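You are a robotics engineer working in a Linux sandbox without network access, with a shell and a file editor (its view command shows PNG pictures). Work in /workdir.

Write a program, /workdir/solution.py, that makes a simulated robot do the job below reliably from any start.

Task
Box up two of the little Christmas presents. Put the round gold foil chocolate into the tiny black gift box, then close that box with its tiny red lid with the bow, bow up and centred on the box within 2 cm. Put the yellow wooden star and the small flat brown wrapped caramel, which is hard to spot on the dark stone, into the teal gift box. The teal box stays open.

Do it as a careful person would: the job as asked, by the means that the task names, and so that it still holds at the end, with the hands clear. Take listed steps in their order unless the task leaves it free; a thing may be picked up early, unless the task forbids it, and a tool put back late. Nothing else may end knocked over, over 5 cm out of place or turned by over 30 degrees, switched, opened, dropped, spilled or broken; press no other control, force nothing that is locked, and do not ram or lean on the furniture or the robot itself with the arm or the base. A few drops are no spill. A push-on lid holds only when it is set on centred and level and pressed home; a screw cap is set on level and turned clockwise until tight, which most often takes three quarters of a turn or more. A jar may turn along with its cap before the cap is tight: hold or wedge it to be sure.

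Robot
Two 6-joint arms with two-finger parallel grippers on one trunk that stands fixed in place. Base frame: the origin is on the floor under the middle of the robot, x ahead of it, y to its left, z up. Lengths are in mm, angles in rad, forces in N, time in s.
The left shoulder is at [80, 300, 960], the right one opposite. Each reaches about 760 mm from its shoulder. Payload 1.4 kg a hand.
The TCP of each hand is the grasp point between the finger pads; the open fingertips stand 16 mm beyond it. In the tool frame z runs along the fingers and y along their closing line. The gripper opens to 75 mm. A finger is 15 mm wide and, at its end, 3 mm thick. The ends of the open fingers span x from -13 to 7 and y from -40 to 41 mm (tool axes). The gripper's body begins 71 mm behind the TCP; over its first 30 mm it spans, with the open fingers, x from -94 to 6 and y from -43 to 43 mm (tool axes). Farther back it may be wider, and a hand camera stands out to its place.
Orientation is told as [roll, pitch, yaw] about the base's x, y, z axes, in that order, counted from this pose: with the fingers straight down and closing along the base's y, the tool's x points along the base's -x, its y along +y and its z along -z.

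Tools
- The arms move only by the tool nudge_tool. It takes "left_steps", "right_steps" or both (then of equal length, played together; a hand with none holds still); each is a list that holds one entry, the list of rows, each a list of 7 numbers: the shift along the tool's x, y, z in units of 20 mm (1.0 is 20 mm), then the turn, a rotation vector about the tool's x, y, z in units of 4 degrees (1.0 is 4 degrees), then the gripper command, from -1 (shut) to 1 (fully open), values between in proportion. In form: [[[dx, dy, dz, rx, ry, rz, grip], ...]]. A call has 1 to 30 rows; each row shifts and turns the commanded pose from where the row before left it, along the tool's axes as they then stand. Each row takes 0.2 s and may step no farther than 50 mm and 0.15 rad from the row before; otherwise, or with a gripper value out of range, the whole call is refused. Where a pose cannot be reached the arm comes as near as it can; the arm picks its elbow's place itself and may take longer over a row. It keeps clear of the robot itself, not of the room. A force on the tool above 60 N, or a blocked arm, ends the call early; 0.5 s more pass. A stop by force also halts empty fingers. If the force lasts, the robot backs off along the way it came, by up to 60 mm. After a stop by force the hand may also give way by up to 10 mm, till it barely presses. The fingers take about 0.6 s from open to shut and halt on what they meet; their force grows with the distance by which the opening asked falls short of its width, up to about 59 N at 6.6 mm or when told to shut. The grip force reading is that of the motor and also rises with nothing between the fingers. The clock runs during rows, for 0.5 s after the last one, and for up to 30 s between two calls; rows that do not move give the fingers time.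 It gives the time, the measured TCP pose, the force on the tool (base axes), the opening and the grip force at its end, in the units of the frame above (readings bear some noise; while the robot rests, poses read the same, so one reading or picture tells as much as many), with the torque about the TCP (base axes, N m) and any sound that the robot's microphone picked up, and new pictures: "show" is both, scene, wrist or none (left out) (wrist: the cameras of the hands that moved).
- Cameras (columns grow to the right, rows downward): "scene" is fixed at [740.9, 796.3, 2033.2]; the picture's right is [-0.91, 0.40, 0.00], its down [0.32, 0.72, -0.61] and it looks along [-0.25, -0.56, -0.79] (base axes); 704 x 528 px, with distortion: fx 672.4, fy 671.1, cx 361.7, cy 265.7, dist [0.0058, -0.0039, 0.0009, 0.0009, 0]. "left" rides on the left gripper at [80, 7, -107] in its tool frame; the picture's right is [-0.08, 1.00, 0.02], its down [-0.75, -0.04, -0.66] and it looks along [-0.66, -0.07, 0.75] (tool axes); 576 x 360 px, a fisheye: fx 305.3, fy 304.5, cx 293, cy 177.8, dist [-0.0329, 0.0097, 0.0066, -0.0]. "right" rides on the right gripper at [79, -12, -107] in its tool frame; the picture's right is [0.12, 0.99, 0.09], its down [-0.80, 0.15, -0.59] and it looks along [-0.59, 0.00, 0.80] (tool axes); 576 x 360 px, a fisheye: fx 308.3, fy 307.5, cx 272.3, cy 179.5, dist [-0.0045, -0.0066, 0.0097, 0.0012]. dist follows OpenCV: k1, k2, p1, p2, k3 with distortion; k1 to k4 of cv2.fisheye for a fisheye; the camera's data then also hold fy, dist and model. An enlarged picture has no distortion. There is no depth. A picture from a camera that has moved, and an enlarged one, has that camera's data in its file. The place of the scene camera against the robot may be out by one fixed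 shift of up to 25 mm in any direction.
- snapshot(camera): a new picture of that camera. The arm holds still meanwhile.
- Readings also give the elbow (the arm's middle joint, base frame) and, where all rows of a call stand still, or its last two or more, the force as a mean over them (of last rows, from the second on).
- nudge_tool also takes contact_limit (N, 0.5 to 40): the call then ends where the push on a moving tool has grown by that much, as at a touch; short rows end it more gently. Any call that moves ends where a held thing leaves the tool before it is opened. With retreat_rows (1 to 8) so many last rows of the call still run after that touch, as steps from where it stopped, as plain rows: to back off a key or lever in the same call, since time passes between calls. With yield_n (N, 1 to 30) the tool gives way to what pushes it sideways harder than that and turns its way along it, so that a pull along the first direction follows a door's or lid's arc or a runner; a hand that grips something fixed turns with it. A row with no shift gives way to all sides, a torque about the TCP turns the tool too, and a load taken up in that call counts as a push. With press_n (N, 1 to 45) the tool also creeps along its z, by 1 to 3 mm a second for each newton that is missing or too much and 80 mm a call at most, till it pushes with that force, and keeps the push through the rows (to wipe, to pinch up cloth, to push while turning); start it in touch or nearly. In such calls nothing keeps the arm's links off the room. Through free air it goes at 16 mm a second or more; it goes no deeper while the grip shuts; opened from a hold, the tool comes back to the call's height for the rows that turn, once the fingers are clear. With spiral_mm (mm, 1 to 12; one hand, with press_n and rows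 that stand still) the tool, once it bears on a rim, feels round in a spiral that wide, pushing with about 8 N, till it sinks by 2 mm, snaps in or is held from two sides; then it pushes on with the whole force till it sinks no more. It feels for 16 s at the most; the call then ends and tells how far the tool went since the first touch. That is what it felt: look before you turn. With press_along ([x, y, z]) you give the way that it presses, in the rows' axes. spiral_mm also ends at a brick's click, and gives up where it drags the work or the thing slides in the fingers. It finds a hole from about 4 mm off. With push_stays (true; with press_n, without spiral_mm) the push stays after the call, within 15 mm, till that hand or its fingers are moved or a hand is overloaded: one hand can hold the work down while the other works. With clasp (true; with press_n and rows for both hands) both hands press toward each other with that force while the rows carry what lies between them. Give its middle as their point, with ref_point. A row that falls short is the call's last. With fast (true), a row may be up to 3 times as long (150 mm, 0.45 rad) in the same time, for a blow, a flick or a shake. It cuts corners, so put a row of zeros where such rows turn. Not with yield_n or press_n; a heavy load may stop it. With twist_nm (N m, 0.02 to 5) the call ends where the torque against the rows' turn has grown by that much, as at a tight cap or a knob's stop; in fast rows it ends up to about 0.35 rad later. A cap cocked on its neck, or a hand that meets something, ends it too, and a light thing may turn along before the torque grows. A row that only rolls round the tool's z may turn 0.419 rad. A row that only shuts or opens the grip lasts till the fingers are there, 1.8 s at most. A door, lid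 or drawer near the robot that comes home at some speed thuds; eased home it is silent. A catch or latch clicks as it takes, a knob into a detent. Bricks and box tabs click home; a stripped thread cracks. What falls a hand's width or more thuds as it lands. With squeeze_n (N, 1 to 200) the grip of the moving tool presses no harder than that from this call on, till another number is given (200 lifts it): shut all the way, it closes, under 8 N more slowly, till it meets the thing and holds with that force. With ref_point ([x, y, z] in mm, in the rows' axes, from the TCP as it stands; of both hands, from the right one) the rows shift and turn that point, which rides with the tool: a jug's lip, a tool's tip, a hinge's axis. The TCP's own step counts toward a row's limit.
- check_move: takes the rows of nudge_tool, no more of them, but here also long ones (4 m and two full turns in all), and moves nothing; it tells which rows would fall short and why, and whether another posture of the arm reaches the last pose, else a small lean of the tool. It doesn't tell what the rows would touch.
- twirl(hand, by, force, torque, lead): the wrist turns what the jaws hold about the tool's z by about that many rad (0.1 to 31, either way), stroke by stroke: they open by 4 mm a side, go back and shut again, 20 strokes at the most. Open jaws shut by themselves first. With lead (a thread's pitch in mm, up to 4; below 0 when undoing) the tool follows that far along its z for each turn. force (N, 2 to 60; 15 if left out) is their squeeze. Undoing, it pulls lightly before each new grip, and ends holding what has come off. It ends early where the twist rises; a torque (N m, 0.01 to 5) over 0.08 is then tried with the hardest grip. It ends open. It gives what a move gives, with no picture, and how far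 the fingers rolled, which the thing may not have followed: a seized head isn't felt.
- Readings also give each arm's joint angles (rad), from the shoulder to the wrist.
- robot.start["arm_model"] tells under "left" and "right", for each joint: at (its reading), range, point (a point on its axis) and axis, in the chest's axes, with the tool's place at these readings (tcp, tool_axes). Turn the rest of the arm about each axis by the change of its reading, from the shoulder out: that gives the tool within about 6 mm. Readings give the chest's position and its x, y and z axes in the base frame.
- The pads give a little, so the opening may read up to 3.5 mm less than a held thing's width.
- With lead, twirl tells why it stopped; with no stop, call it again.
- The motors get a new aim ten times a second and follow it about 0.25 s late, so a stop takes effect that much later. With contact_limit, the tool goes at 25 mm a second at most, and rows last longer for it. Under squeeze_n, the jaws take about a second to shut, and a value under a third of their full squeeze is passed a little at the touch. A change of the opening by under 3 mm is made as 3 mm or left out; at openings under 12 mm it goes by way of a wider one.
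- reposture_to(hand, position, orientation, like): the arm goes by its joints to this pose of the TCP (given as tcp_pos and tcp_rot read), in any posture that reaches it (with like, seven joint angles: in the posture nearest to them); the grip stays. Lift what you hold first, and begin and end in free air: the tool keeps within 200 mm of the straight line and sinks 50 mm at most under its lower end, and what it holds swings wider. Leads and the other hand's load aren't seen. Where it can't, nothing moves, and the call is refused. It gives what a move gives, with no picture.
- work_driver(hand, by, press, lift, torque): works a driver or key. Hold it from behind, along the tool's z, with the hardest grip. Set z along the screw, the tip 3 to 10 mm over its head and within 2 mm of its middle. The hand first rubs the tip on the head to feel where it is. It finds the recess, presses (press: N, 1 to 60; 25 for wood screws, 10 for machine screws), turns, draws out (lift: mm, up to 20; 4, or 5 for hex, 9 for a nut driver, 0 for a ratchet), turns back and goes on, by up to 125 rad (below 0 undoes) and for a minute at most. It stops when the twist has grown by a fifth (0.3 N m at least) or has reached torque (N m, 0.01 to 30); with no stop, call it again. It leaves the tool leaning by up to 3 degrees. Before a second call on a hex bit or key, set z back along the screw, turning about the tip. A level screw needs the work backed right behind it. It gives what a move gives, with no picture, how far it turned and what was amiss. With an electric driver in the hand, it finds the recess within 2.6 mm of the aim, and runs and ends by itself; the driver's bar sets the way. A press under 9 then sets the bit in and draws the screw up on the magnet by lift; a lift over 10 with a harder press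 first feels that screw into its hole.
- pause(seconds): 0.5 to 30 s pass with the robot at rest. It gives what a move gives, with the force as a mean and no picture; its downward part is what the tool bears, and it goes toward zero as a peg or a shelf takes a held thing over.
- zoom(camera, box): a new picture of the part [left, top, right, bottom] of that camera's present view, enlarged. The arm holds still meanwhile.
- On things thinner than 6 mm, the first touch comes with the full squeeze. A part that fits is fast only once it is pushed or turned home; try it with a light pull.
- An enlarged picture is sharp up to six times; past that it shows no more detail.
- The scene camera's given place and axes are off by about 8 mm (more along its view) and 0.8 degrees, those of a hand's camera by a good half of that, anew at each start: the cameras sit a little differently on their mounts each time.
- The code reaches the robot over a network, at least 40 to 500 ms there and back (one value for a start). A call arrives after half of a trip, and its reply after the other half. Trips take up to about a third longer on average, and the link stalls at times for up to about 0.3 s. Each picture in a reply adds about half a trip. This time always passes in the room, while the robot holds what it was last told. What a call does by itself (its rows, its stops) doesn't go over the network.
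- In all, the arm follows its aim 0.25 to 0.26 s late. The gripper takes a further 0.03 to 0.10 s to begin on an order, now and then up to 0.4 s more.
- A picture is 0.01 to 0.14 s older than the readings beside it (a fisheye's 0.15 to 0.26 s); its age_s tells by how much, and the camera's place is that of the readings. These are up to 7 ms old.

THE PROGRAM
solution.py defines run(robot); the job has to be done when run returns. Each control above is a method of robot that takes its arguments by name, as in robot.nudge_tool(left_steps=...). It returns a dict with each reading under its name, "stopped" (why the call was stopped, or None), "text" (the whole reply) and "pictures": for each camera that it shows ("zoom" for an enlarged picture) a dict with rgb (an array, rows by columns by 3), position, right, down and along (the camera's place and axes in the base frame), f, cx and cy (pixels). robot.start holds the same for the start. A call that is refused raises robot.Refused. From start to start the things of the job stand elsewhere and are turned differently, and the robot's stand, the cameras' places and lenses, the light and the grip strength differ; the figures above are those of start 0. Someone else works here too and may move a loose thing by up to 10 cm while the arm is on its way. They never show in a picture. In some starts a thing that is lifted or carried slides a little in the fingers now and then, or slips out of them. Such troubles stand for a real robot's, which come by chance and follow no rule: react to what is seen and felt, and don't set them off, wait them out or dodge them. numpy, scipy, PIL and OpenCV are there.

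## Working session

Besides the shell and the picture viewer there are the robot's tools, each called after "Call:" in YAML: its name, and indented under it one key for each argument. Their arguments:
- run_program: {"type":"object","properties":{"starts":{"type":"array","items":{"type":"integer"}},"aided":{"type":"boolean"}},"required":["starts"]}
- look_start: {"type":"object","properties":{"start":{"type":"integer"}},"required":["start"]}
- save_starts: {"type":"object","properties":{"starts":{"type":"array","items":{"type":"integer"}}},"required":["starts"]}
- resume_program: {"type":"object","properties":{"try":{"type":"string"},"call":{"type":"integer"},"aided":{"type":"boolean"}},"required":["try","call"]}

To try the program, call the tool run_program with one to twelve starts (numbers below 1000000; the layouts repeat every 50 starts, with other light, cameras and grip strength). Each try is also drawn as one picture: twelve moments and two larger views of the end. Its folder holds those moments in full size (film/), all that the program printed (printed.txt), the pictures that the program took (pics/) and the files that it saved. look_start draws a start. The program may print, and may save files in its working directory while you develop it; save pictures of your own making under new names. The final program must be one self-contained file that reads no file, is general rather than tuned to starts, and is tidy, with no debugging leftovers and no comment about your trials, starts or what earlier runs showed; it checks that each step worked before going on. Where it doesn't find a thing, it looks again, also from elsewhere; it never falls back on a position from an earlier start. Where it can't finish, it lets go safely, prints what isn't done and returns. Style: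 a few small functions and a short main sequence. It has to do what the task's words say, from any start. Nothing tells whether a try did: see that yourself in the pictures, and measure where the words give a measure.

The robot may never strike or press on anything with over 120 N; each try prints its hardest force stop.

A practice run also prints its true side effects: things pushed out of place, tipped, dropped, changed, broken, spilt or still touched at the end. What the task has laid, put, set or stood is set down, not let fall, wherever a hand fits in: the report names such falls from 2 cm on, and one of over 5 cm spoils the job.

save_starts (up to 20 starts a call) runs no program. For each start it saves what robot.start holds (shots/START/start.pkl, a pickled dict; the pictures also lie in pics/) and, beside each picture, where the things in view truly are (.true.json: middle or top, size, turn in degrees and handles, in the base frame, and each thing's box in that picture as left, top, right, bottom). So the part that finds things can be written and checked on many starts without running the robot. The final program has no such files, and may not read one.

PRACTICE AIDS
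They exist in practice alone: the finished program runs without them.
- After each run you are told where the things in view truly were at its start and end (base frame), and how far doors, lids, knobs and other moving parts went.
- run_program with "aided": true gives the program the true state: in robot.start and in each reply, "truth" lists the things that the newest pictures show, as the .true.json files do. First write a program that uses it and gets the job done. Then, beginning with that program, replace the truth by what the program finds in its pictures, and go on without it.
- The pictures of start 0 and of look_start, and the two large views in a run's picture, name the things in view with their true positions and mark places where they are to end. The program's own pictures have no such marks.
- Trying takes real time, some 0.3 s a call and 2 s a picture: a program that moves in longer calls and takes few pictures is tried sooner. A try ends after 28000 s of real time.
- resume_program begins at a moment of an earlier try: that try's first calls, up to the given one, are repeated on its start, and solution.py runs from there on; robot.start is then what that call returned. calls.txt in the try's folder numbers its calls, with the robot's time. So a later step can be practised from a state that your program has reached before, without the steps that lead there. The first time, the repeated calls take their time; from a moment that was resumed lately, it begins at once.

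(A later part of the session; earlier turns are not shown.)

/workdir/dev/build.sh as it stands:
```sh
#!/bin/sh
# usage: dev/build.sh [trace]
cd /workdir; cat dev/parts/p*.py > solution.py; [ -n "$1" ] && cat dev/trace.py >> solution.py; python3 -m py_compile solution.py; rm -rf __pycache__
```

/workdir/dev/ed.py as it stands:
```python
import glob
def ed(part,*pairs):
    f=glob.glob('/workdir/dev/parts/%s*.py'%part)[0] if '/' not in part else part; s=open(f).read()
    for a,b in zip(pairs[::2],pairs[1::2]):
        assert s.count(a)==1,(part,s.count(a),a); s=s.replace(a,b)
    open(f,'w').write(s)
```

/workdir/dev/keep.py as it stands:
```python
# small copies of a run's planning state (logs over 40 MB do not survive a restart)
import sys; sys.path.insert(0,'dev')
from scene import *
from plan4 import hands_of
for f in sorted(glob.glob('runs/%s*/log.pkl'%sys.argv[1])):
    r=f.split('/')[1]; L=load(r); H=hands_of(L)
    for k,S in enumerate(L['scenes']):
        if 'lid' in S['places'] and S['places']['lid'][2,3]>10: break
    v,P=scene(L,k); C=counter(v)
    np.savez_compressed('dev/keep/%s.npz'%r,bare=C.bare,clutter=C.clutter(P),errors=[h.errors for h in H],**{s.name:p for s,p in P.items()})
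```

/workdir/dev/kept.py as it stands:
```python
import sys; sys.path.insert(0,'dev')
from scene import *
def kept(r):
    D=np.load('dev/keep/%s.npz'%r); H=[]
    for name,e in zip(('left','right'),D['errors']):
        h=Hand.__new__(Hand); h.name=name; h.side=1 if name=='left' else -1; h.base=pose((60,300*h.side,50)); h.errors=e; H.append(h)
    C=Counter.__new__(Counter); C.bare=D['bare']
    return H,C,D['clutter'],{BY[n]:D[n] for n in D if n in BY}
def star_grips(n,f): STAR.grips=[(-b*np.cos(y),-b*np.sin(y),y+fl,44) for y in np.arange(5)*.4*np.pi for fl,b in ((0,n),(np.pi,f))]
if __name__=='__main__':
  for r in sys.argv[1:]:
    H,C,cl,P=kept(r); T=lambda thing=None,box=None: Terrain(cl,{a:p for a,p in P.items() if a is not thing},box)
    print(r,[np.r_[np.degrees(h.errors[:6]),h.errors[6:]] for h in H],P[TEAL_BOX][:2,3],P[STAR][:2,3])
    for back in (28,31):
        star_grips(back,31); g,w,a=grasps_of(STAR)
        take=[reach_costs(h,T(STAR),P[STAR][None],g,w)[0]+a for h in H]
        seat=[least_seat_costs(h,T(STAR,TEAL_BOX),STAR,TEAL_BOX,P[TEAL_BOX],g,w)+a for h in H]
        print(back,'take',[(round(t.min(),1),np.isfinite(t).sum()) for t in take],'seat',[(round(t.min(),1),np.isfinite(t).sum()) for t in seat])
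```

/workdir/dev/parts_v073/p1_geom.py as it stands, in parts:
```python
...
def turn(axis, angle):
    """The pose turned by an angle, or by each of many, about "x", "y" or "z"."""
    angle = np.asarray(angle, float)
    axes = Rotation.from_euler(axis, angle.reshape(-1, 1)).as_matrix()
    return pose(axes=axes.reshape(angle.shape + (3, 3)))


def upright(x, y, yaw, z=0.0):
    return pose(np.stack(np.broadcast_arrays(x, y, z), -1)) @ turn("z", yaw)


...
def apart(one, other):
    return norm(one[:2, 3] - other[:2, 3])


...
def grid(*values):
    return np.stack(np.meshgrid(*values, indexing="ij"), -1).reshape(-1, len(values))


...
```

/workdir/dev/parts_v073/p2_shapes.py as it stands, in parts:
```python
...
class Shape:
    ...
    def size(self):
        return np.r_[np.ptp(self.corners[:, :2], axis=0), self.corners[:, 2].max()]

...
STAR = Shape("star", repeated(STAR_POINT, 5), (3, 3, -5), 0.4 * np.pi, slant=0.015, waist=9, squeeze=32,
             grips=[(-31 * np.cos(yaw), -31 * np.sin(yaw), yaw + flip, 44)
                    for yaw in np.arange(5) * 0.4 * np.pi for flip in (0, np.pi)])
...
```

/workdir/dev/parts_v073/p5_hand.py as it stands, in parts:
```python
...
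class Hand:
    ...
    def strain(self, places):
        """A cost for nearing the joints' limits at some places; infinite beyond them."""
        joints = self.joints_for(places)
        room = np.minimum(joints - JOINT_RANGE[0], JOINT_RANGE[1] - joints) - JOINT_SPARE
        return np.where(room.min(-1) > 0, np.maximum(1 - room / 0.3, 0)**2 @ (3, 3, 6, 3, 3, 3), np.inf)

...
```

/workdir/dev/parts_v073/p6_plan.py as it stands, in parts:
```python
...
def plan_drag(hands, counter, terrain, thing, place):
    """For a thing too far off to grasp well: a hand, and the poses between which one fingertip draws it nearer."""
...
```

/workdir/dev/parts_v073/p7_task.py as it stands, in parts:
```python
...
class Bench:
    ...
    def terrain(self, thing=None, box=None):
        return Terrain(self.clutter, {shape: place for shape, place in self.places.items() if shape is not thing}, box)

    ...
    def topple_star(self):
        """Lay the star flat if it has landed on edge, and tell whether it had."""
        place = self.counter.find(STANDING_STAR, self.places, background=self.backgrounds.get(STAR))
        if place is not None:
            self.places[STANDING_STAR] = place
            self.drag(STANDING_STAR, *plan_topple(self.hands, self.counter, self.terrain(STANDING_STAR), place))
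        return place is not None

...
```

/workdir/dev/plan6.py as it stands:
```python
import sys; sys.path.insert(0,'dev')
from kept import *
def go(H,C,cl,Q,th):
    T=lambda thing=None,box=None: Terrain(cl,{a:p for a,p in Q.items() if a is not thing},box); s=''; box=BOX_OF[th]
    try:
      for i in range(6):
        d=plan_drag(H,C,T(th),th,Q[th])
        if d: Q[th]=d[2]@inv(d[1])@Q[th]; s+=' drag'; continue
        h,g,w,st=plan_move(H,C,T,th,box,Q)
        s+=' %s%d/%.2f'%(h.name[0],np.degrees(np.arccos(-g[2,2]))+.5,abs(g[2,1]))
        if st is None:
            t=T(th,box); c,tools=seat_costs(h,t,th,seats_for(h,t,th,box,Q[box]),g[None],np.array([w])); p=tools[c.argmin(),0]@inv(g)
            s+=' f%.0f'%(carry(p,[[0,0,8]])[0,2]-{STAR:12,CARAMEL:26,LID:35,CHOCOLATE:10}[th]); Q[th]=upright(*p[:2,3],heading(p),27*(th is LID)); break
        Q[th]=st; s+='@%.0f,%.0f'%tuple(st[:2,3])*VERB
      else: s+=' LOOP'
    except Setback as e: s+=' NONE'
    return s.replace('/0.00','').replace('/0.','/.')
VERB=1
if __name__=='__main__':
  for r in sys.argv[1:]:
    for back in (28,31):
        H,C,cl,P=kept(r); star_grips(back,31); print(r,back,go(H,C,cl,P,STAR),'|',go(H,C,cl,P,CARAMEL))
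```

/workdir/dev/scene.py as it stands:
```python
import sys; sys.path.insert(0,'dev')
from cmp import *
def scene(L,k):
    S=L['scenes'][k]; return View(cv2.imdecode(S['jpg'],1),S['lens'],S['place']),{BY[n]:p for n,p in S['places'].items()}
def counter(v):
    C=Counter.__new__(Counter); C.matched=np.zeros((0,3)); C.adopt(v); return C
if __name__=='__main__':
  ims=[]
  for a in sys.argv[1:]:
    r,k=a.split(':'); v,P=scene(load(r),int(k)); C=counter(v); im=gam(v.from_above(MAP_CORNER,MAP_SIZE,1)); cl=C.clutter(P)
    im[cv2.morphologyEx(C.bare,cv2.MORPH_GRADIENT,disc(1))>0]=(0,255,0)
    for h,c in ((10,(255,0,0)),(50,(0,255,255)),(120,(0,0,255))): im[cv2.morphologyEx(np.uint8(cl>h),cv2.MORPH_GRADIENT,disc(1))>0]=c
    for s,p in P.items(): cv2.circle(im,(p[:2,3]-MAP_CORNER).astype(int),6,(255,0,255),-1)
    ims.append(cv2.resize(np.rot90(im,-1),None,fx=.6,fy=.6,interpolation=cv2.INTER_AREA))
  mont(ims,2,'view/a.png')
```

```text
                                                                                                                                                                                                                                                                                                                                                                                                                                                                                                                                                                                                                                                                                                                                                                                                                                                                                                                                                                                                                                                                                                                                                                                                                                                                                                                                                                                                                                                                                                          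                                                                                                                                                                                                                                                                                                                                                                                                                                                                                                                                                                                                                                                                                                                                                                                                                                                                                                                                                                                                                           #148 the star has left the fingers;  real 640 s cpu 118 mb 273

start 305: the program ran to its end; ended at 608 s after 407 calls; force stops 0; side effects: none; picture: runs/073_start305/film.png
truly, at the start (base frame, mm): foil chocolate middle [685.0, -152.0, 921.0], turned -40.0 degrees; small gift box middle [713.0, -365.0, 926.0], turned -33.0 degrees; lid with a bow middle [507.0, 252.0, 922.0], turned -118.0 degrees; wooden star middle [559.0, -246.0, 921.0], turned 46.0 degrees; gift box middle [713.0, 144.0, 944.0], turned 4.0 degrees; wrapped caramel middle [518.0, 8.0, 922.0], turned -142.0 degrees; front packing tape middle [773.0, -361.0, 998.0], turned -85.0 degrees; marker pen middle [814.0, -159.0, 921.0], turned -95.0 degrees; top kitchen chest drawer middle [759.0,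 -64.0, 781.0], slid to 0.0 (shut 0.0, open 585.0)
truly, at the end (base frame, mm): foil chocolate middle [714.0, -371.0, 925.0], turned -14.0 degrees; small gift box middle [712.0, -367.0, 926.0], turned -34.0 degrees; lid with a bow middle [712.0, -367.0, 947.0], turned 146.0 degrees; wooden star middle [710.0, 146.0, 925.0], turned 73.0 degrees; gift box middle [713.0, 145.0, 944.0], turned 4.0 degrees; wrapped caramel middle [710.0, 145.0, 942.0], turned -67.0 degrees
truly, parts that move: top kitchen chest drawer slides from 0 (shut) to 585 (open) mm: 0 at the start, 0 to 0 on the way, 0 at the end; second kitchen chest drawer slides from 0 (shut) to 585 (open) mm: 0 at the start, 0 to 0 on the way, 0 at the end
                                                                                                                                                                                                                                                                                                                                                                                                                                                                                                                                                                                                                                                                                                                                                                                                                                                                                                                                                                                                                                                                                                                                                                                                                                                                                                                                                                                                                                                                                                                                                                                                                                                                                                                                    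                                                                                                                                                                                                                                                                                                                                                                                                                                                                                                                                                                                                                                                                                                                                                                                                  #264 the star is not where it was;  real 917 s cpu 116 mb 322

start 307: the program ran to its end; ended at 313 s after 231 calls; force stops 0; side effects: none; picture: runs/073_start307/film.png
truly, at the start (base frame, mm): foil chocolate middle [616.0, -69.0, 924.0], turned 41.0 degrees; small gift box middle [501.0, -324.0, 929.0], turned 143.0 degrees; lid with a bow middle [650.0, -211.0, 925.0], turned 91.0 degrees; wooden star middle [530.0, 306.0, 923.0], turned 0.0 degrees; gift box middle [692.0, 225.0, 946.0], turned 83.0 degrees; wrapped caramel middle [529.0, 182.0, 925.0], turned -102.0 degrees; box lid middle [530.0, -560.0, 936.0], turned -71.0 degrees; teaspoon middle [841.0, 220.0, 919.0], turned 171.0 degrees; front packing tape middle [717.0, -249.0, 1000.0], turned -93.0 degrees; top kitchen chest drawer middle [745.0, 47.0, 783.0], slid to 0.0 (shut 0.0, open 585.0)
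truly, at the end (base frame, mm): foil chocolate middle [497.0, -321.0, 928.0], turned 145.0 degrees; small gift box middle [501.0, -324.0, 929.0], turned 142.0 degrees; lid with a bow middle [501.0, -324.0, 952.0], turned 141.0 degrees; gift box middle [692.0, 225.0, 946.0], turned 83.0 degrees; wrapped caramel middle [691.0, 234.0, 945.0], turned -79.0 degrees; box lid middle [530.0, -560.0, 936.0], turned -71.0 degrees
truly, parts that move: top kitchen chest drawer slides from 0 (shut) to 585 (open) mm: 0 at the start, 0 to 0 on the way, 0 at the end; second kitchen chest drawer slides from 0 (shut) to 585 (open) mm: 0 at the start, 0 to 0 on the way, 0 at the end
                                                                                                                                                                                                                                                                                                                                                                                                                                                                                                                                                                                                                                                                                                                                                                                                                                                                                                                                                                                                                                                                                                                                                                                                                                                                                                                                                                                                                                                                                                                                                                                                                                                                                                                                                                                        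                                                                                                                                                                                                                                                                                                                                                                                                                                                                                                                                                                                                                                                                                                                                                                                   real 508 s cpu 59 mb 275

start 310: the program ran to its end; ended at 596 s after 339 calls; force stops 0; side effects: none; picture: runs/073_start310/film.png
truly, at the start (base frame, mm): foil chocolate middle [496.0, 6.0, 920.0], turned 29.0 degrees; small gift box middle [625.0, -299.0, 925.0], turned -151.0 degrees; lid with a bow middle [593.0, -217.0, 921.0], turned -66.0 degrees; wooden star middle [507.0, 322.0, 919.0], turned 68.0 degrees; gift box middle [566.0, 180.0, 942.0], turned -145.0 degrees; wrapped caramel middle [569.0, -49.0, 921.0], turned -173.0 degrees; mug middle [756.0, 273.0, 960.0], turned -107.0 degrees; front packing tape middle [720.0, -318.0, 996.0], turned -91.0 degrees
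truly, at the end (base frame, mm): foil chocolate middle [625.0, -301.0, 924.0], turned -46.0 degrees; small gift box middle [625.0, -300.0, 925.0], turned -149.0 degrees; lid with a bow middle [626.0, -299.0, 948.0], turned -148.0 degrees; wooden star middle [507.0, 322.0, 919.0], turned 68.0 degrees; gift box middle [566.0, 180.0, 942.0], turned -145.0 degrees; wrapped caramel middle [561.0, 182.0, 925.0], turned 92.0 degrees
truly, parts that move: top kitchen chest drawer slides from 0 (shut) to 585 (open) mm: 0 at the start, 0 to 0 on the way, 0 at the end; second kitchen chest drawer slides from 0 (shut) to 585 (open) mm: 0 at the start, 0 to 0 on the way, 0 at the end
                                                                                                                                                                                                                                                                                                                                                                                                                                                                                                                                                                                                                                                                                                                                                                                                                                                                                                                                                                                                                                                                                                                                                                                                                                                                                                                                                                                                                                                                                                                                                                                                                                                                                                                                                                                   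                                                                                                                                                                                                                                                                                                                                      Not done: the star is no;  #135 no hand can lay the standing star flat; #144 no hand can lay the standing star flat; #153 no hand can lay the standing star flat; #162 no hand can lay the standing star flat; #171 no hand can lay the standing star flat; #180 no hand can lay the standing star flat; #189 no hand can lay the standing star flat; #198 no hand can lay the standing star flat; #207 no hand can lay the standing star flat;  real 917 s cpu 148 mb 321

start 311: the program ran to its end; ended at 331 s after 221 calls; force stops 0; side effects: none; picture: runs/073_start311/film.png
truly, at the start (base frame, mm): foil chocolate middle [604.0, 6.0, 924.0], turned -18.0 degrees; small gift box middle [499.0, -344.0, 928.0], turned 40.0 degrees; lid with a bow middle [668.0, -138.0, 925.0], turned -103.0 degrees; wooden star middle [521.0, 373.0, 923.0], turned -172.0 degrees; gift box middle [588.0, 244.0, 946.0], turned 57.0 degrees; wrapped caramel middle [478.0, 51.0, 924.0], turned 162.0 degrees; front packing tape middle [711.0, -298.0, 1000.0], turned -91.0 degrees; box lid middle [548.0, -677.0, 936.0], turned -119.0 degrees
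truly, at the end (base frame, mm): foil chocolate middle [499.0, -347.0, 928.0], turned -100.0 degrees; small gift box middle [500.0, -345.0, 928.0], turned 40.0 degrees; lid with a bow middle [501.0, -345.0, 949.0], turned -140.0 degrees; wooden star middle [582.0, 160.0, 927.0], turned -150.0 degrees; gift box middle [579.0, 160.0, 946.0], turned 57.0 degrees; wrapped caramel middle [585.0, 162.0, 944.0], turned 121.0 degrees; box lid middle [548.0, -677.0, 936.0], turned -119.0 degrees
truly, parts that move: top kitchen chest drawer slides from 0 (shut) to 585 (open) mm: 0 at the start, 0 to 0 on the way, 0 at the end; second kitchen chest drawer slides from 0 (shut) to 585 (open) mm: 0 at the start, 0 to 0 on the way, 0 at the end
                                                                                                                                                                                                                                                                                                                                                                                                                                                                                                                                                                                                                                                                                                                                                                                                                                                                                                                                                                                                                                                                                                                                                                                                                                                                                                                                                                                                                                                                                                                                                                                                                                                                                                                     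                                                                                                                                                                                                                                                                                                                                                                                                                                                                                                                                                                                                                                                                                                                                                                                                                                                      real 560 s cpu 90 mb 281

start 313: the program ran to its end; ended at 491 s after 282 calls; force stops 0; side effects: none; picture: runs/073_start313/film.png
truly, at the start (base frame, mm): foil chocolate middle [555.0, -206.0, 919.0], turned 67.0 degrees; small gift box middle [657.0, -79.0, 923.0], turned -124.0 degrees; lid with a bow middle [519.0, -402.0, 920.0], turned 146.0 degrees; wooden star middle [547.0, 307.0, 918.0], turned -6.0 degrees; gift box middle [702.0, 64.0, 941.0], turned -2.0 degrees; wrapped caramel middle [533.0, -57.0, 919.0], turned -19.0 degrees; front packing tape middle [739.0, -322.0, 995.0], turned -90.0 degrees; box lid middle [539.0, -692.0, 931.0], turned -95.0 degrees; marker pen middle [798.0, -124.0, 919.0], turned -100.0 degrees
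truly, at the end (base frame, mm): foil chocolate middle [658.0, -75.0, 923.0], turned 46.0 degrees; small gift box middle [657.0, -79.0, 923.0], turned -124.0 degrees; lid with a bow middle [661.0, -82.0, 947.0], turned -130.0 degrees; wooden star middle [709.0, 61.0, 922.0], turned -79.0 degrees; gift box middle [702.0, 64.0, 941.0], turned -2.0 degrees; wrapped caramel middle [700.0, 58.0, 939.0], turned -72.0 degrees; box lid middle [539.0, -692.0, 931.0], turned -95.0 degrees
truly, parts that move: top kitchen chest drawer slides from 0 (shut) to 585 (open) mm: 0 at the start, 0 to 0 on the way, 0 at the end; second kitchen chest drawer slides from 0 (shut) to 585 (open) mm: 0 at the start, 0 to 0 on the way, 0 at the end
                                                                                                                                                                                                                                                                                                                                                                                                                                                                                                                                                                                                                                                                                                                                                                                                                                                                                                                                                                                                                                                                                                                                                                                                                                                                                                                                                                                                                                                                                                                                                                                                                                                                                                                             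                                                                                                                                                                                                                                                                                                                                                                                                                                                                                                                                                                                                                                                                                                                                                                                                                                              real 698 s cpu 73 mb 294

start 316: the program ran to its end; ended at 530 s after 313 calls; force stops 0; side effects: none; picture: runs/073_start316/film.png
truly, at the start (base frame, mm): foil chocolate middle [617.0, -149.0, 927.0], turned -132.0 degrees; small gift box middle [546.0, -246.0, 932.0], turned 140.0 degrees; lid with a bow middle [495.0, 305.0, 928.0], turned 43.0 degrees; wooden star middle [452.0, -309.0, 927.0], turned 68.0 degrees; gift box middle [633.0, 166.0, 950.0], turned 23.0 degrees; wrapped caramel middle [465.0, 84.0, 928.0], turned 142.0 degrees; front packing tape middle [643.0, -311.0, 1004.0], turned -97.0 degrees; marker pen middle [723.0, -121.0, 927.0], turned -107.0 degrees
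truly, at the end (base frame, mm): foil chocolate middle [547.0, -245.0, 931.0], turned -107.0 degrees; small gift box middle [546.0, -246.0, 932.0], turned 139.0 degrees; lid with a bow middle [547.0, -249.0, 955.0], turned -42.0 degrees; wooden star middle [630.0, 168.0, 931.0], turned 78.0 degrees; gift box middle [636.0, 168.0, 950.0], turned 24.0 degrees; wrapped caramel middle [627.0, 173.0, 948.0], turned 86.0 degrees; box lid middle [500.0, -665.0, 940.0], turned -71.0 degrees
truly, parts that move: top kitchen chest drawer slides from 0 (shut) to 585 (open) mm: 0 at the start, 0 to 0 on the way, 0 at the end; second kitchen chest drawer slides from 0 (shut) to 585 (open) mm: 0 at the start, 0 to 0 on the way, 0 at the end
                                                                                                                                                                                                                                                                                                                                                                                                                                                                                                                                                                                                                                                                                                                                                                                                                                                                                                                                                                                                                                                                                                                                                                                                                                                                                                                                                                                                                                                                                                                                                                                                                                                                                                                         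                                                                                                                                                                                                                                                                                                                                                                                                                                                                                                                                                                                                                                                                                                                                                                                                                                                  real 790 s cpu 93 mb 306

start 320: the program ran to its end; ended at 467 s after 246 calls; force stops 0; side effects: none; picture: runs/073_start320/film.png
truly, at the start (base frame, mm): foil chocolate middle [496.0, -60.0, 925.0], turned -135.0 degrees; small gift box middle [535.0, -9.0, 930.0], turned -25.0 degrees; lid with a bow middle [593.0, -253.0, 926.0], turned -25.0 degrees; wooden star middle [475.0, 308.0, 924.0], turned -132.0 degrees; gift box middle [615.0, 156.0, 947.0], turned -16.0 degrees; wrapped caramel middle [467.0, 49.0, 926.0], turned 157.0 degrees; front packing tape middle [632.0, -336.0, 1001.0], turned -96.0 degrees; mug middle [717.0, 262.0, 965.0], turned -87.0 degrees; marker pen middle [713.0, -146.0, 925.0], turned -106.0 degrees; box lid middle [409.0, -658.0, 937.0], turned -108.0 degrees; top kitchen chest drawer middle [677.0, -42.0, 784.0], slid to 0.0 (shut 0.0, open 585.0)
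truly, at the end (base frame, mm): foil chocolate middle [535.0, -10.0, 929.0], turned -145.0 degrees; small gift box middle [535.0, -9.0, 930.0], turned -25.0 degrees; lid with a bow middle [535.0, -9.0, 951.0], turned -25.0 degrees; wooden star middle [612.0, 155.0, 928.0], turned 152.0 degrees; gift box middle [615.0, 156.0, 947.0], turned -16.0 degrees; wrapped caramel middle [618.0, 154.0, 946.0], turned 138.0 degrees; box lid middle [409.0, -658.0, 937.0], turned -108.0 degrees
truly, parts that move: top kitchen chest drawer slides from 0 (shut) to 585 (open) mm: 0 at the start, 0 to 0 on the way, 0 at the end; second kitchen chest drawer slides from 0 (shut) to 585 (open) mm: 0 at the start, 0 to 0 on the way, 0 at the end
                                                                                                                                                                                                                                                                                                                                                                                                                                                                                                                                                                                                                                                                                                                                                                                                                                                                                                                                                                                                                                                                                                                                                                                                                                                                                                                                                                                                                                                                                                                                                                                                                                                                                                                          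                                                                                                                                                                                                                                                                                                                                                                                                                                                                                                                                                                                                                                                                                                                                                                                                         #62 the chocolate is not where it was;  real 692 s cpu 98 mb 280

start 323: the program ran to its end; ended at 699 s after 513 calls; force stops 0; side effects: none; picture: runs/073_start323/film.png
truly, at the start (base frame, mm): foil chocolate middle [428.0, -356.0, 927.0], turned 114.0 degrees; small gift box middle [645.0, -123.0, 931.0], turned 60.0 degrees; lid with a bow middle [556.0, 314.0, 928.0], turned -86.0 degrees; wooden star middle [510.0, -355.0, 926.0], turned 95.0 degrees; gift box middle [668.0, 110.0, 949.0], turned 92.0 degrees; wrapped caramel middle [614.0, -26.0, 927.0], turned 5.0 degrees; box lid middle [487.0, -781.0, 939.0], turned -37.0 degrees; mug middle [707.0, 257.0, 967.0], turned -101.0 degrees; front packing tape middle [638.0, -398.0, 1003.0], turned -96.0 degrees
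truly, at the end (base frame, mm): small gift box middle [645.0, -123.0, 931.0], turned 60.0 degrees; lid with a bow middle [645.0, -124.0, 955.0], turned -120.0 degrees; wooden star middle [671.0, 103.0, 930.0], turned -153.0 degrees; gift box middle [668.0, 110.0, 949.0], turned 92.0 degrees; wrapped caramel middle [613.0, -56.0, 927.0], turned 9.0 degrees
truly, parts that move: top kitchen chest drawer slides from 0 (shut) to 585 (open) mm: 0 at the start, 0 to 0 on the way, 0 at the end; second kitchen chest drawer slides from 0 (shut) to 585 (open) mm: 0 at the start, 0 to 0 on the way, 0 at the end
                                                                                                                                                                                                                                                                                                                                                                                                                                                                                                                                                                                                                                                                                                                                                                                                                                                                                                                                                                                                                                                                                                                                                                                                                                                                                                                                                                                                                                                                                                                                                                                                                                                                                                                                                                                                                                                          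                                                                                                                                                                                                                                                                                                                                                                                                                                                                                                                                                                                                                                                                                    Not done: the caramel is;   real 990 s cpu 127 mb 325

start 328: the program ran to its end; ended at 631 s after 380 calls; force stops 0; side effects: none; picture: runs/073_start328/film.png
truly, at the start (base frame, mm): foil chocolate middle [551.0, -214.0, 924.0], turned 160.0 degrees; small gift box middle [671.0, -391.0, 928.0], turned 58.0 degrees; lid with a bow middle [651.0, 372.0, 925.0], turned -176.0 degrees; wooden star middle [646.0, -255.0, 923.0], turned 176.0 degrees; gift box middle [677.0, 169.0, 946.0], turned 155.0 degrees; wrapped caramel middle [536.0, -17.0, 924.0], turned 69.0 degrees; front packing tape middle [762.0, -297.0, 1000.0], turned -88.0 degrees; box lid middle [603.0, -627.0, 936.0], turned -28.0 degrees; mug middle [765.0, 363.0, 964.0], turned -124.0 degrees
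truly, at the end (base frame, mm): foil chocolate middle [671.0, -391.0, 928.0], turned 105.0 degrees; small gift box middle [671.0, -391.0, 928.0], turned 58.0 degrees; lid with a bow middle [672.0, -390.0, 952.0], turned 56.0 degrees; wooden star middle [674.0, 165.0, 927.0], turned 162.0 degrees; gift box middle [675.0, 165.0, 946.0], turned 155.0 degrees; wrapped caramel middle [678.0, 168.0, 944.0], turned 114.0 degrees; box lid middle [603.0, -627.0, 936.0], turned -28.0 degrees
truly, parts that move: top kitchen chest drawer slides from 0 (shut) to 585 (open) mm: 0 at the start, 0 to 0 on the way, 0 at the end; second kitchen chest drawer slides from 0 (shut) to 585 (open) mm: 0 at the start, 0 to 0 on the way, 0 at the end
                                                                                                                                                                                                                                                                                                                                                                                                                                                                                                                                                                                                                                                                                                                                                                                                                                                                                                                                                                                                                                                                                                                                                                                                                                                                                                                                                                                                                                                                                                                                                                                                                                                                                                                         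                                                                                                                                                                                                                                                                                                                                                                                                                                                                                                                                                                                                                                                                                                                                                                      #188 the star is not where it was; #265 the teal box is not where it was;  real 909 s cpu 108 mb 318
```

```bash
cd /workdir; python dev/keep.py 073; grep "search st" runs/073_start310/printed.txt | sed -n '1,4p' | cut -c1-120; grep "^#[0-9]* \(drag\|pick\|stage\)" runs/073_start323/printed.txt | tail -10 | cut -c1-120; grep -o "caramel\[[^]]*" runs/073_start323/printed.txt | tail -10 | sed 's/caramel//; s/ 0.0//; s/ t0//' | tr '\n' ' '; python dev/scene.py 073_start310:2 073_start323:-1
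```

```text
    search star (([739.2 -276.5 0.0 y59 t0] 0.272) ([758.4 -264.9 0.0 y9 t0] 0.272))
    search star (([714.1 -452.8 0.0 y62 t0] 0.319) ([712.7 -443.4 0.0 y56 t0] 0.307))
    search star (([711.5 -449.9 0.0 y69 t0] 0.314) ([753.8 -264.1 0.0 y22 t0] 0.279))
    search standing star (([710.1 -312.3 0.0 y80 t0] 0.596) ([698.8 -379.5 0.0 y80 t0] 0.588))
#220 pick . left star [-25.9 -0.0 20.2 y-0 t28] 44
#262 drag . caramel right [622.5 -35.5 46.1 y115 t55] [581.8 -54.7 46.1 y115 t55]
#290 drag . caramel right [622.3 -38.2 46.1 y115 t55] [581.5 -57.2 46.1 y115 t55]
#317 drag . caramel right [623.6 -39.0 46.1 y115 t55] [582.8 -57.9 46.1 y115 t55]
#348 drag . caramel right [623.0 -46.4 46.1 y114 t55] [582.0 -64.9 46.1 y114 t55]
#376 drag . caramel right [622.3 -46.5 46.1 y114 t55] [581.3 -65.0 46.1 y114 t55]
#404 drag . caramel right [625.6 -50.1 46.1 y114 t55] [584.4 -68.3 46.1 y114 t55]
#431 drag . caramel right [619.2 -53.1 46.1 y114 t55] [578.0 -71.3 46.1 y114 t55]
#458 drag . caramel right [620.4 -55.0 46.1 y114 t55] [579.1 -73.1 46.1 y114 t55]
#485 drag . caramel right [621.9 -61.4 46.1 y113 t55] [580.5 -79.0 46.1 y113 t55]
[615.3 -38.9 y80 [615.1 -41.6 y84 [616.4 -42.3 y84 [615.8 -49.7 y81 [615.1 -49.8 y83 [618.3 -53.3 y82 [611.9 -56.3 y83 [613.1 -58.2 y86 [614.6 -64.5 y80 [613.6 -65.3 y85 
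```

View /workdir/view/a.png

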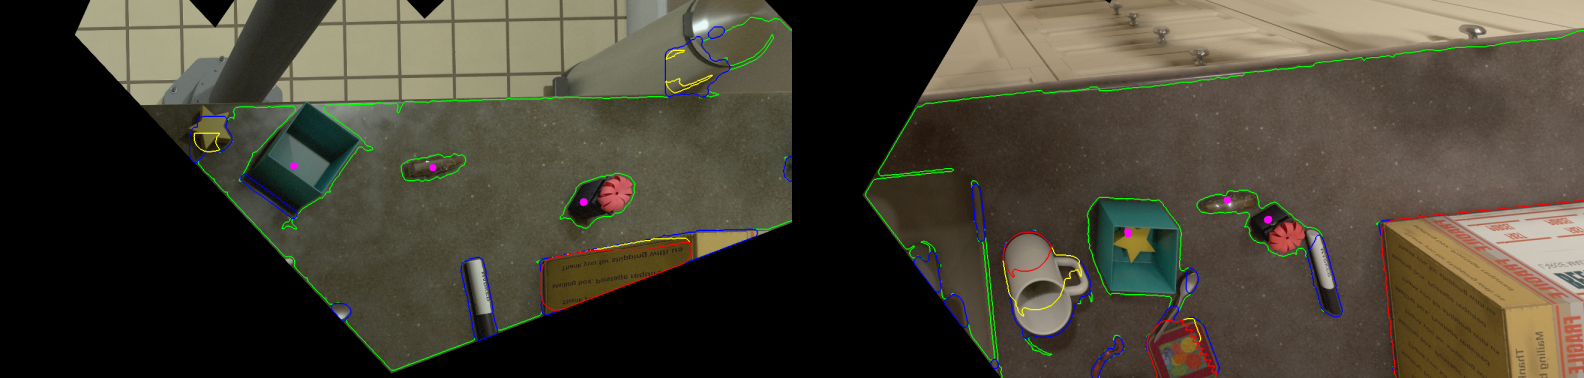

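```bash
cd /workdir && python - <<'E'
import sys; sys.path.insert(0,'dev')
from ed import ed
ed('p6','def plan_drag(hands, counter, terrain, thing, place):','def plan_drag(hands, counter, terrain, thing, place, bearable=9):',
'''    far = apart(hand.base, place) > 560 and all(np.min(one.strain(place @ grasps) + awkward) > 9 for one in hands)
''','''    far = apart(hand.base, place) > 560 and np.min([one.strain(place @ grasps) + awkward for one in hands]) > bearable
''',
'''    beyond, lean, side = grid([5, 0, -thing.radius / 3], np.radians([55, 60, 65]), [-1, 1]).T
    tools = (outward @ upright(beyond, 0, 0, thing.size[2] - 4) @ turn("y", np.pi - lean) @ turn("z", -side * np.pi / 2)
''','''    behind = [16] if thing.size[1] < 30 else []    # the fingertip can hook a narrow thing
    beyond, lean, side = grid([*behind, 5, 0, -thing.radius / 3], np.radians([55, 60, 65]), [-1, 1]).T
    height = thing.size[2] - np.maximum(4, 0.65 * beyond)
    tools = (outward @ upright(beyond, 0, 0, height) @ turn("y", np.pi - lean) @ turn("z", -side * np.pi / 2)
''')
ed('p7','''        if thing is STAR and thing not in self.places and self.topple_star():
''','''        if thing is STAR and thing in self.backgrounds and thing not in self.places and self.topple_star():
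''','background=self.backgrounds.get(STAR))','background=self.backgrounds[STAR])',
'''        drag = plan_drag(self.hands, self.counter, self.terrain(thing), thing, self.places[thing])
''','''        bearable = 4 + 5 * self.moves[thing]    # an awkward grasp is better than dragging again and again
        drag = plan_drag(self.hands, self.counter, self.terrain(thing), thing, self.places[thing], bearable)
''')
ed('p6','place, bearable=9):','place, bearable):')
E
sed -i 's/plan_drag(H,C,T(th),th,Q\[th\])/plan_drag(H,C,T(th),th,Q[th],9+5*i)/' dev/plan6.py; dev/build.sh t; awk 'length>120{print FNR" too long"}' dev/parts/p*.py
```

```text
(no output)
```

Call:
run_program:
  starts: [310,323,280,330,273,118]

```text
start 310: the program ran to its end; ended at 630 s after 325 calls; force stops 0; side effects: none; picture: runs/074_start310/film.png
truly, at the start (base frame, mm): foil chocolate middle [496.0, 6.0, 920.0], turned 29.0 degrees; small gift box middle [625.0, -299.0, 925.0], turned -151.0 degrees; lid with a bow middle [593.0, -217.0, 921.0], turned -66.0 degrees; wooden star middle [507.0, 322.0, 919.0], turned 68.0 degrees; gift box middle [566.0, 180.0, 942.0], turned -145.0 degrees; wrapped caramel middle [569.0, -49.0, 921.0], turned -173.0 degrees; mug middle [756.0, 273.0, 960.0], turned -107.0 degrees; front packing tape middle [720.0, -318.0, 996.0], turned -91.0 degrees
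truly, at the end (base frame, mm): foil chocolate middle [626.0, -300.0, 924.0], turned -16.0 degrees; small gift box middle [625.0, -300.0, 925.0], turned -150.0 degrees; lid with a bow middle [625.0, -300.0, 946.0], turned -149.0 degrees; wooden star middle [564.0, 181.0, 923.0], turned 73.0 degrees; gift box middle [566.0, 179.0, 942.0], turned -145.0 degrees; wrapped caramel middle [563.0, 178.0, 941.0], turned 96.0 degrees
truly, parts that move: top kitchen chest drawer slides from 0 (shut) to 585 (open) mm: 0 at the start, 0 to 0 on the way, 0 at the end; second kitchen chest drawer slides from 0 (shut) to 585 (open) mm: 0 at the start, 0 to 0 on the way, 0 at the end
                                                                                                                                                                                                                                                                                                                                                                                                                                                                                                                                                                                                                                                                                                                                                                                                                                                                                                                                                                                                                                                                                                                                                                                                                                                                                                                                                                                                                                                                                                                                                                                                                                                                                                                                                                                   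                                                                                                                                                                                                                                                                                                                                                                                                                                                                                                                                                                                                                                                                                                                                                                                       real 742 s cpu 110 mb 308

start 323: the program ran to its end; ended at 501 s after 372 calls; force stops 0; side effects: none; picture: runs/074_start323/film.png
truly, at the start (base frame, mm): foil chocolate middle [428.0, -356.0, 927.0], turned 114.0 degrees; small gift box middle [645.0, -123.0, 931.0], turned 60.0 degrees; lid with a bow middle [556.0, 314.0, 928.0], turned -86.0 degrees; wooden star middle [510.0, -355.0, 926.0], turned 95.0 degrees; gift box middle [668.0, 110.0, 949.0], turned 92.0 degrees; wrapped caramel middle [614.0, -26.0, 927.0], turned 5.0 degrees; box lid middle [487.0, -781.0, 939.0], turned -37.0 degrees; mug middle [707.0, 257.0, 967.0], turned -101.0 degrees; front packing tape middle [638.0, -398.0, 1003.0], turned -96.0 degrees
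truly, at the end (base frame, mm): small gift box middle [645.0, -124.0, 931.0], turned 61.0 degrees; lid with a bow middle [647.0, -120.0, 953.0], turned -119.0 degrees; wooden star middle [672.0, 104.0, 930.0], turned -156.0 degrees; gift box middle [668.0, 110.0, 949.0], turned 92.0 degrees; wrapped caramel middle [669.0, 113.0, 947.0], turned -101.0 degrees
truly, parts that move: top kitchen chest drawer slides from 0 (shut) to 585 (open) mm: 0 at the start, 0 to 0 on the way, 0 at the end; second kitchen chest drawer slides from 0 (shut) to 585 (open) mm: 0 at the start, 0 to 0 on the way, 0 at the end
                                                                                                                                                                                                                                                                                                                                                                                                                                                                                                                                                                                                                                                                                                                                                                                                                                                                                                                                                                                                                                                                                                                                                                                                                                                                                                                                                                                                                                                                                                                                                                                                                                                                                                                                                                                                                                                       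                                                                                                                                                                                                                                                                                                                                                                                                                                                                                                                                                                                                                                                                                                                    real 665 s cpu 90 mb 309

start 280: the program ran to its end; ended at 392 s after 257 calls; force stops 0; side effects: none; picture: runs/074_start280/film.png
truly, at the start (base frame, mm): foil chocolate middle [705.0, -12.0, 914.0], turned -68.0 degrees; small gift box middle [642.0, -321.0, 918.0], turned -41.0 degrees; lid with a bow middle [525.0, -286.0, 915.0], turned -116.0 degrees; wooden star middle [546.0, 302.0, 913.0], turned 16.0 degrees; gift box middle [719.0, 89.0, 936.0], turned -28.0 degrees; wrapped caramel middle [564.0, 142.0, 914.0], turned -82.0 degrees; front packing tape middle [777.0, -356.0, 990.0], turned -90.0 degrees; mug middle [807.0, 292.0, 954.0], turned -131.0 degrees
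truly, at the end (base frame, mm): foil chocolate middle [642.0, -322.0, 918.0], turned -33.0 degrees; small gift box middle [642.0, -321.0, 918.0], turned -41.0 degrees; lid with a bow middle [643.0, -322.0, 939.0], turned 139.0 degrees; wooden star middle [721.0, 93.0, 917.0], turned 13.0 degrees; gift box middle [721.0, 88.0, 936.0], turned -27.0 degrees; wrapped caramel middle [722.0, 90.0, 934.0], turned -101.0 degrees
truly, parts that move: top kitchen chest drawer slides from 0 (shut) to 585 (open) mm: 0 at the start, 0 to 0 on the way, 0 at the end; second kitchen chest drawer slides from 0 (shut) to 585 (open) mm: 0 at the start, 0 to 0 on the way, 0 at the end
                                                                                                                                                                                                                                                                                                                                                                                                                                                                                                                                                                                                                                                                                                                                                                                                                                                                                                                                                                                                                                                                                                                                                                                                                                                                                                                                                                                                                                                                                                                                                                                                                                                                                                                                                                                       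                                                                                                                                                                                                                                                                                                                                                                                                                                                                                                                                                                                                                                                                                                                                                                                    real 497 s cpu 67 mb 295

start 330: the program ran to its end; ended at 421 s after 253 calls; force stops 0; side effects: none; picture: runs/074_start330/film.png
truly, at the start (base frame, mm): foil chocolate middle [705.0, -12.0, 914.0], turned -68.0 degrees; small gift box middle [642.0, -321.0, 918.0], turned -41.0 degrees; lid with a bow middle [525.0, -286.0, 915.0], turned -116.0 degrees; wooden star middle [546.0, 302.0, 913.0], turned 16.0 degrees; gift box middle [719.0, 89.0, 936.0], turned -28.0 degrees; wrapped caramel middle [564.0, 142.0, 914.0], turned -82.0 degrees; front packing tape middle [777.0, -356.0, 990.0], turned -90.0 degrees; mug middle [807.0, 292.0, 954.0], turned -131.0 degrees
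truly, at the end (base frame, mm): foil chocolate middle [642.0, -320.0, 918.0], turned -56.0 degrees; small gift box middle [642.0, -321.0, 918.0], turned -41.0 degrees; lid with a bow middle [643.0, -319.0, 942.0], turned 140.0 degrees; wooden star middle [716.0, 94.0, 917.0], turned 12.0 degrees; gift box middle [719.0, 89.0, 936.0], turned -28.0 degrees; wrapped caramel middle [719.0, 93.0, 934.0], turned -99.0 degrees
truly, parts that move: top kitchen chest drawer slides from 0 (shut) to 585 (open) mm: 0 at the start, 0 to 0 on the way, 0 at the end; second kitchen chest drawer slides from 0 (shut) to 585 (open) mm: 0 at the start, 0 to 0 on the way, 0 at the end
                                                                                                                                                                                                                                                                                                                                                                                                                                                                                                                                                                                                                                                                                                                                                                                                                                                                                                                                                                                                                                                                                                                                                                                                                                                                                                                                                                                                                                                                                                                                                                                                                                                                                                                                                                                        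                                                                                                                                                                                                                                                                                                                                                                                                                                                                                                                                                                                                                                                                                                                                                                                   real 502 s cpu 67 mb 290

start 273: the program ran to its end; ended at 587 s after 422 calls; force stops 0; side effects: none; picture: runs/074_start273/film.png
truly, at the start (base frame, mm): foil chocolate middle [428.0, -356.0, 927.0], turned 114.0 degrees; small gift box middle [645.0, -123.0, 931.0], turned 60.0 degrees; lid with a bow middle [556.0, 314.0, 928.0], turned -86.0 degrees; wooden star middle [510.0, -355.0, 926.0], turned 95.0 degrees; gift box middle [668.0, 110.0, 949.0], turned 92.0 degrees; wrapped caramel middle [614.0, -26.0, 927.0], turned 5.0 degrees; box lid middle [487.0, -781.0, 939.0], turned -37.0 degrees; mug middle [707.0, 257.0, 967.0], turned -101.0 degrees; front packing tape middle [638.0, -398.0, 1003.0], turned -96.0 degrees
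truly, at the end (base frame, mm): small gift box middle [644.0, -124.0, 931.0], turned 65.0 degrees; lid with a bow middle [644.0, -123.0, 952.0], turned -115.0 degrees; wooden star middle [675.0, 108.0, 930.0], turned -157.0 degrees; gift box middle [668.0, 111.0, 949.0], turned 92.0 degrees; wrapped caramel middle [667.0, 108.0, 947.0], turned 40.0 degrees; front packing tape middle [638.0, -398.0, 1003.0], turned -96.0 degrees; box lid middle [487.0, -781.0, 939.0], turned -37.0 degrees
truly, parts that move: top kitchen chest drawer slides from 0 (shut) to 585 (open) mm: 0 at the start, 0 to 0 on the way, 0 at the end; second kitchen chest drawer slides from 0 (shut) to 585 (open) mm: 0 at the start, 0 to 0 on the way, 0 at the end
                                                                                                                                                                                                                                                                                                                                                                                                                                                                                                                                                                                                                                                                                                                                                                                                                                                                                                                                                                                                                                                                                                                                                                                                                                                                                                                                                                                                                                                                                                                                                                                                                                                                                                                   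                                                                                                                                                                                                                                                                                                                                                                                                                                                                                                                                                                                                                                                                                                                                                                             #108 the lid is not where it was; #368 the caramel has left the fingers;  real 786 s cpu 109 mb 321

start 118: the program ran to its end; ended at 520 s after 356 calls; force stops 0; side effects: none; picture: runs/074_start118/film.png
truly, at the start (base frame, mm): foil chocolate middle [616.0, 96.0, 923.0], turned -103.0 degrees; small gift box middle [524.0, -42.0, 928.0], turned 74.0 degrees; lid with a bow middle [536.0, 260.0, 924.0], turned 177.0 degrees; wooden star middle [648.0, -329.0, 923.0], turned -24.0 degrees; gift box middle [718.0, 260.0, 946.0], turned 150.0 degrees; wrapped caramel middle [516.0, 91.0, 924.0], turned 157.0 degrees; box lid middle [632.0, -557.0, 936.0], turned -147.0 degrees; front packing tape middle [763.0, -233.0, 1000.0], turned -88.0 degrees; mug middle [784.0, 373.0, 964.0], turned -88.0 degrees; teaspoon middle [846.0, 205.0, 920.0], turned -154.0 degrees; top kitchen chest drawer middle [764.0, 65.0, 782.0], slid to 0.0 (shut 0.0, open 585.0)
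truly, at the end (base frame, mm): foil chocolate middle [523.0, -42.0, 927.0], turned -94.0 degrees; small gift box middle [524.0, -42.0, 928.0], turned 74.0 degrees; lid with a bow middle [524.0, -42.0, 951.0], turned 73.0 degrees; wooden star middle [715.0, 259.0, 927.0], turned 87.0 degrees; gift box middle [718.0, 260.0, 946.0], turned 150.0 degrees; wrapped caramel middle [719.0, 258.0, 944.0], turned 88.0 degrees
truly, parts that move: top kitchen chest drawer slides from 0 (shut) to 585 (open) mm: 0 at the start, 0 to 0 on the way, 0 at the end; second kitchen chest drawer slides from 0 (shut) to 585 (open) mm: 0 at the start, 0 to 0 on the way, 0 at the end
                                                                                                                                                                                                                                                                                                                                                                                                                                                                                                                                                                                                                                                                                                                                                                                                                                                                                                                                                                                                                                                                                                                                                                                                                                                                                                                                                                                                                                                                                                                                                                                                                                                                                                                                                                                           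                                                                                                                                                                                                                                                                                                                                                                                                                                                                                                                                                                                                                                                                                                                                                                                real 664 s cpu 79 mb 305
```

```bash
cd /workdir && cat dev/build.sh && ls dev/parts && wc -l dev/parts/*
```

```text
#!/bin/sh
# usage: dev/build.sh [trace]
cd /workdir; cat dev/parts/p*.py > solution.py; [ -n "$1" ] && cat dev/trace.py >> solution.py; python3 -m py_compile solution.py; rm -rf __pycache__
p0_head.py
p1_geom.py
p2_shapes.py
p3_vision.py
p4_counter.py
p5_hand.py
p6_plan.py
p7_task.py
   49 dev/parts/p0_head.py
   80 dev/parts/p1_geom.py
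  121 dev/parts/p2_shapes.py
  208 dev/parts/p3_vision.py
  208 dev/parts/p4_counter.py
  157 dev/parts/p5_hand.py
  179 dev/parts/p6_plan.py
  413 dev/parts/p7_task.py
 1415 total
```

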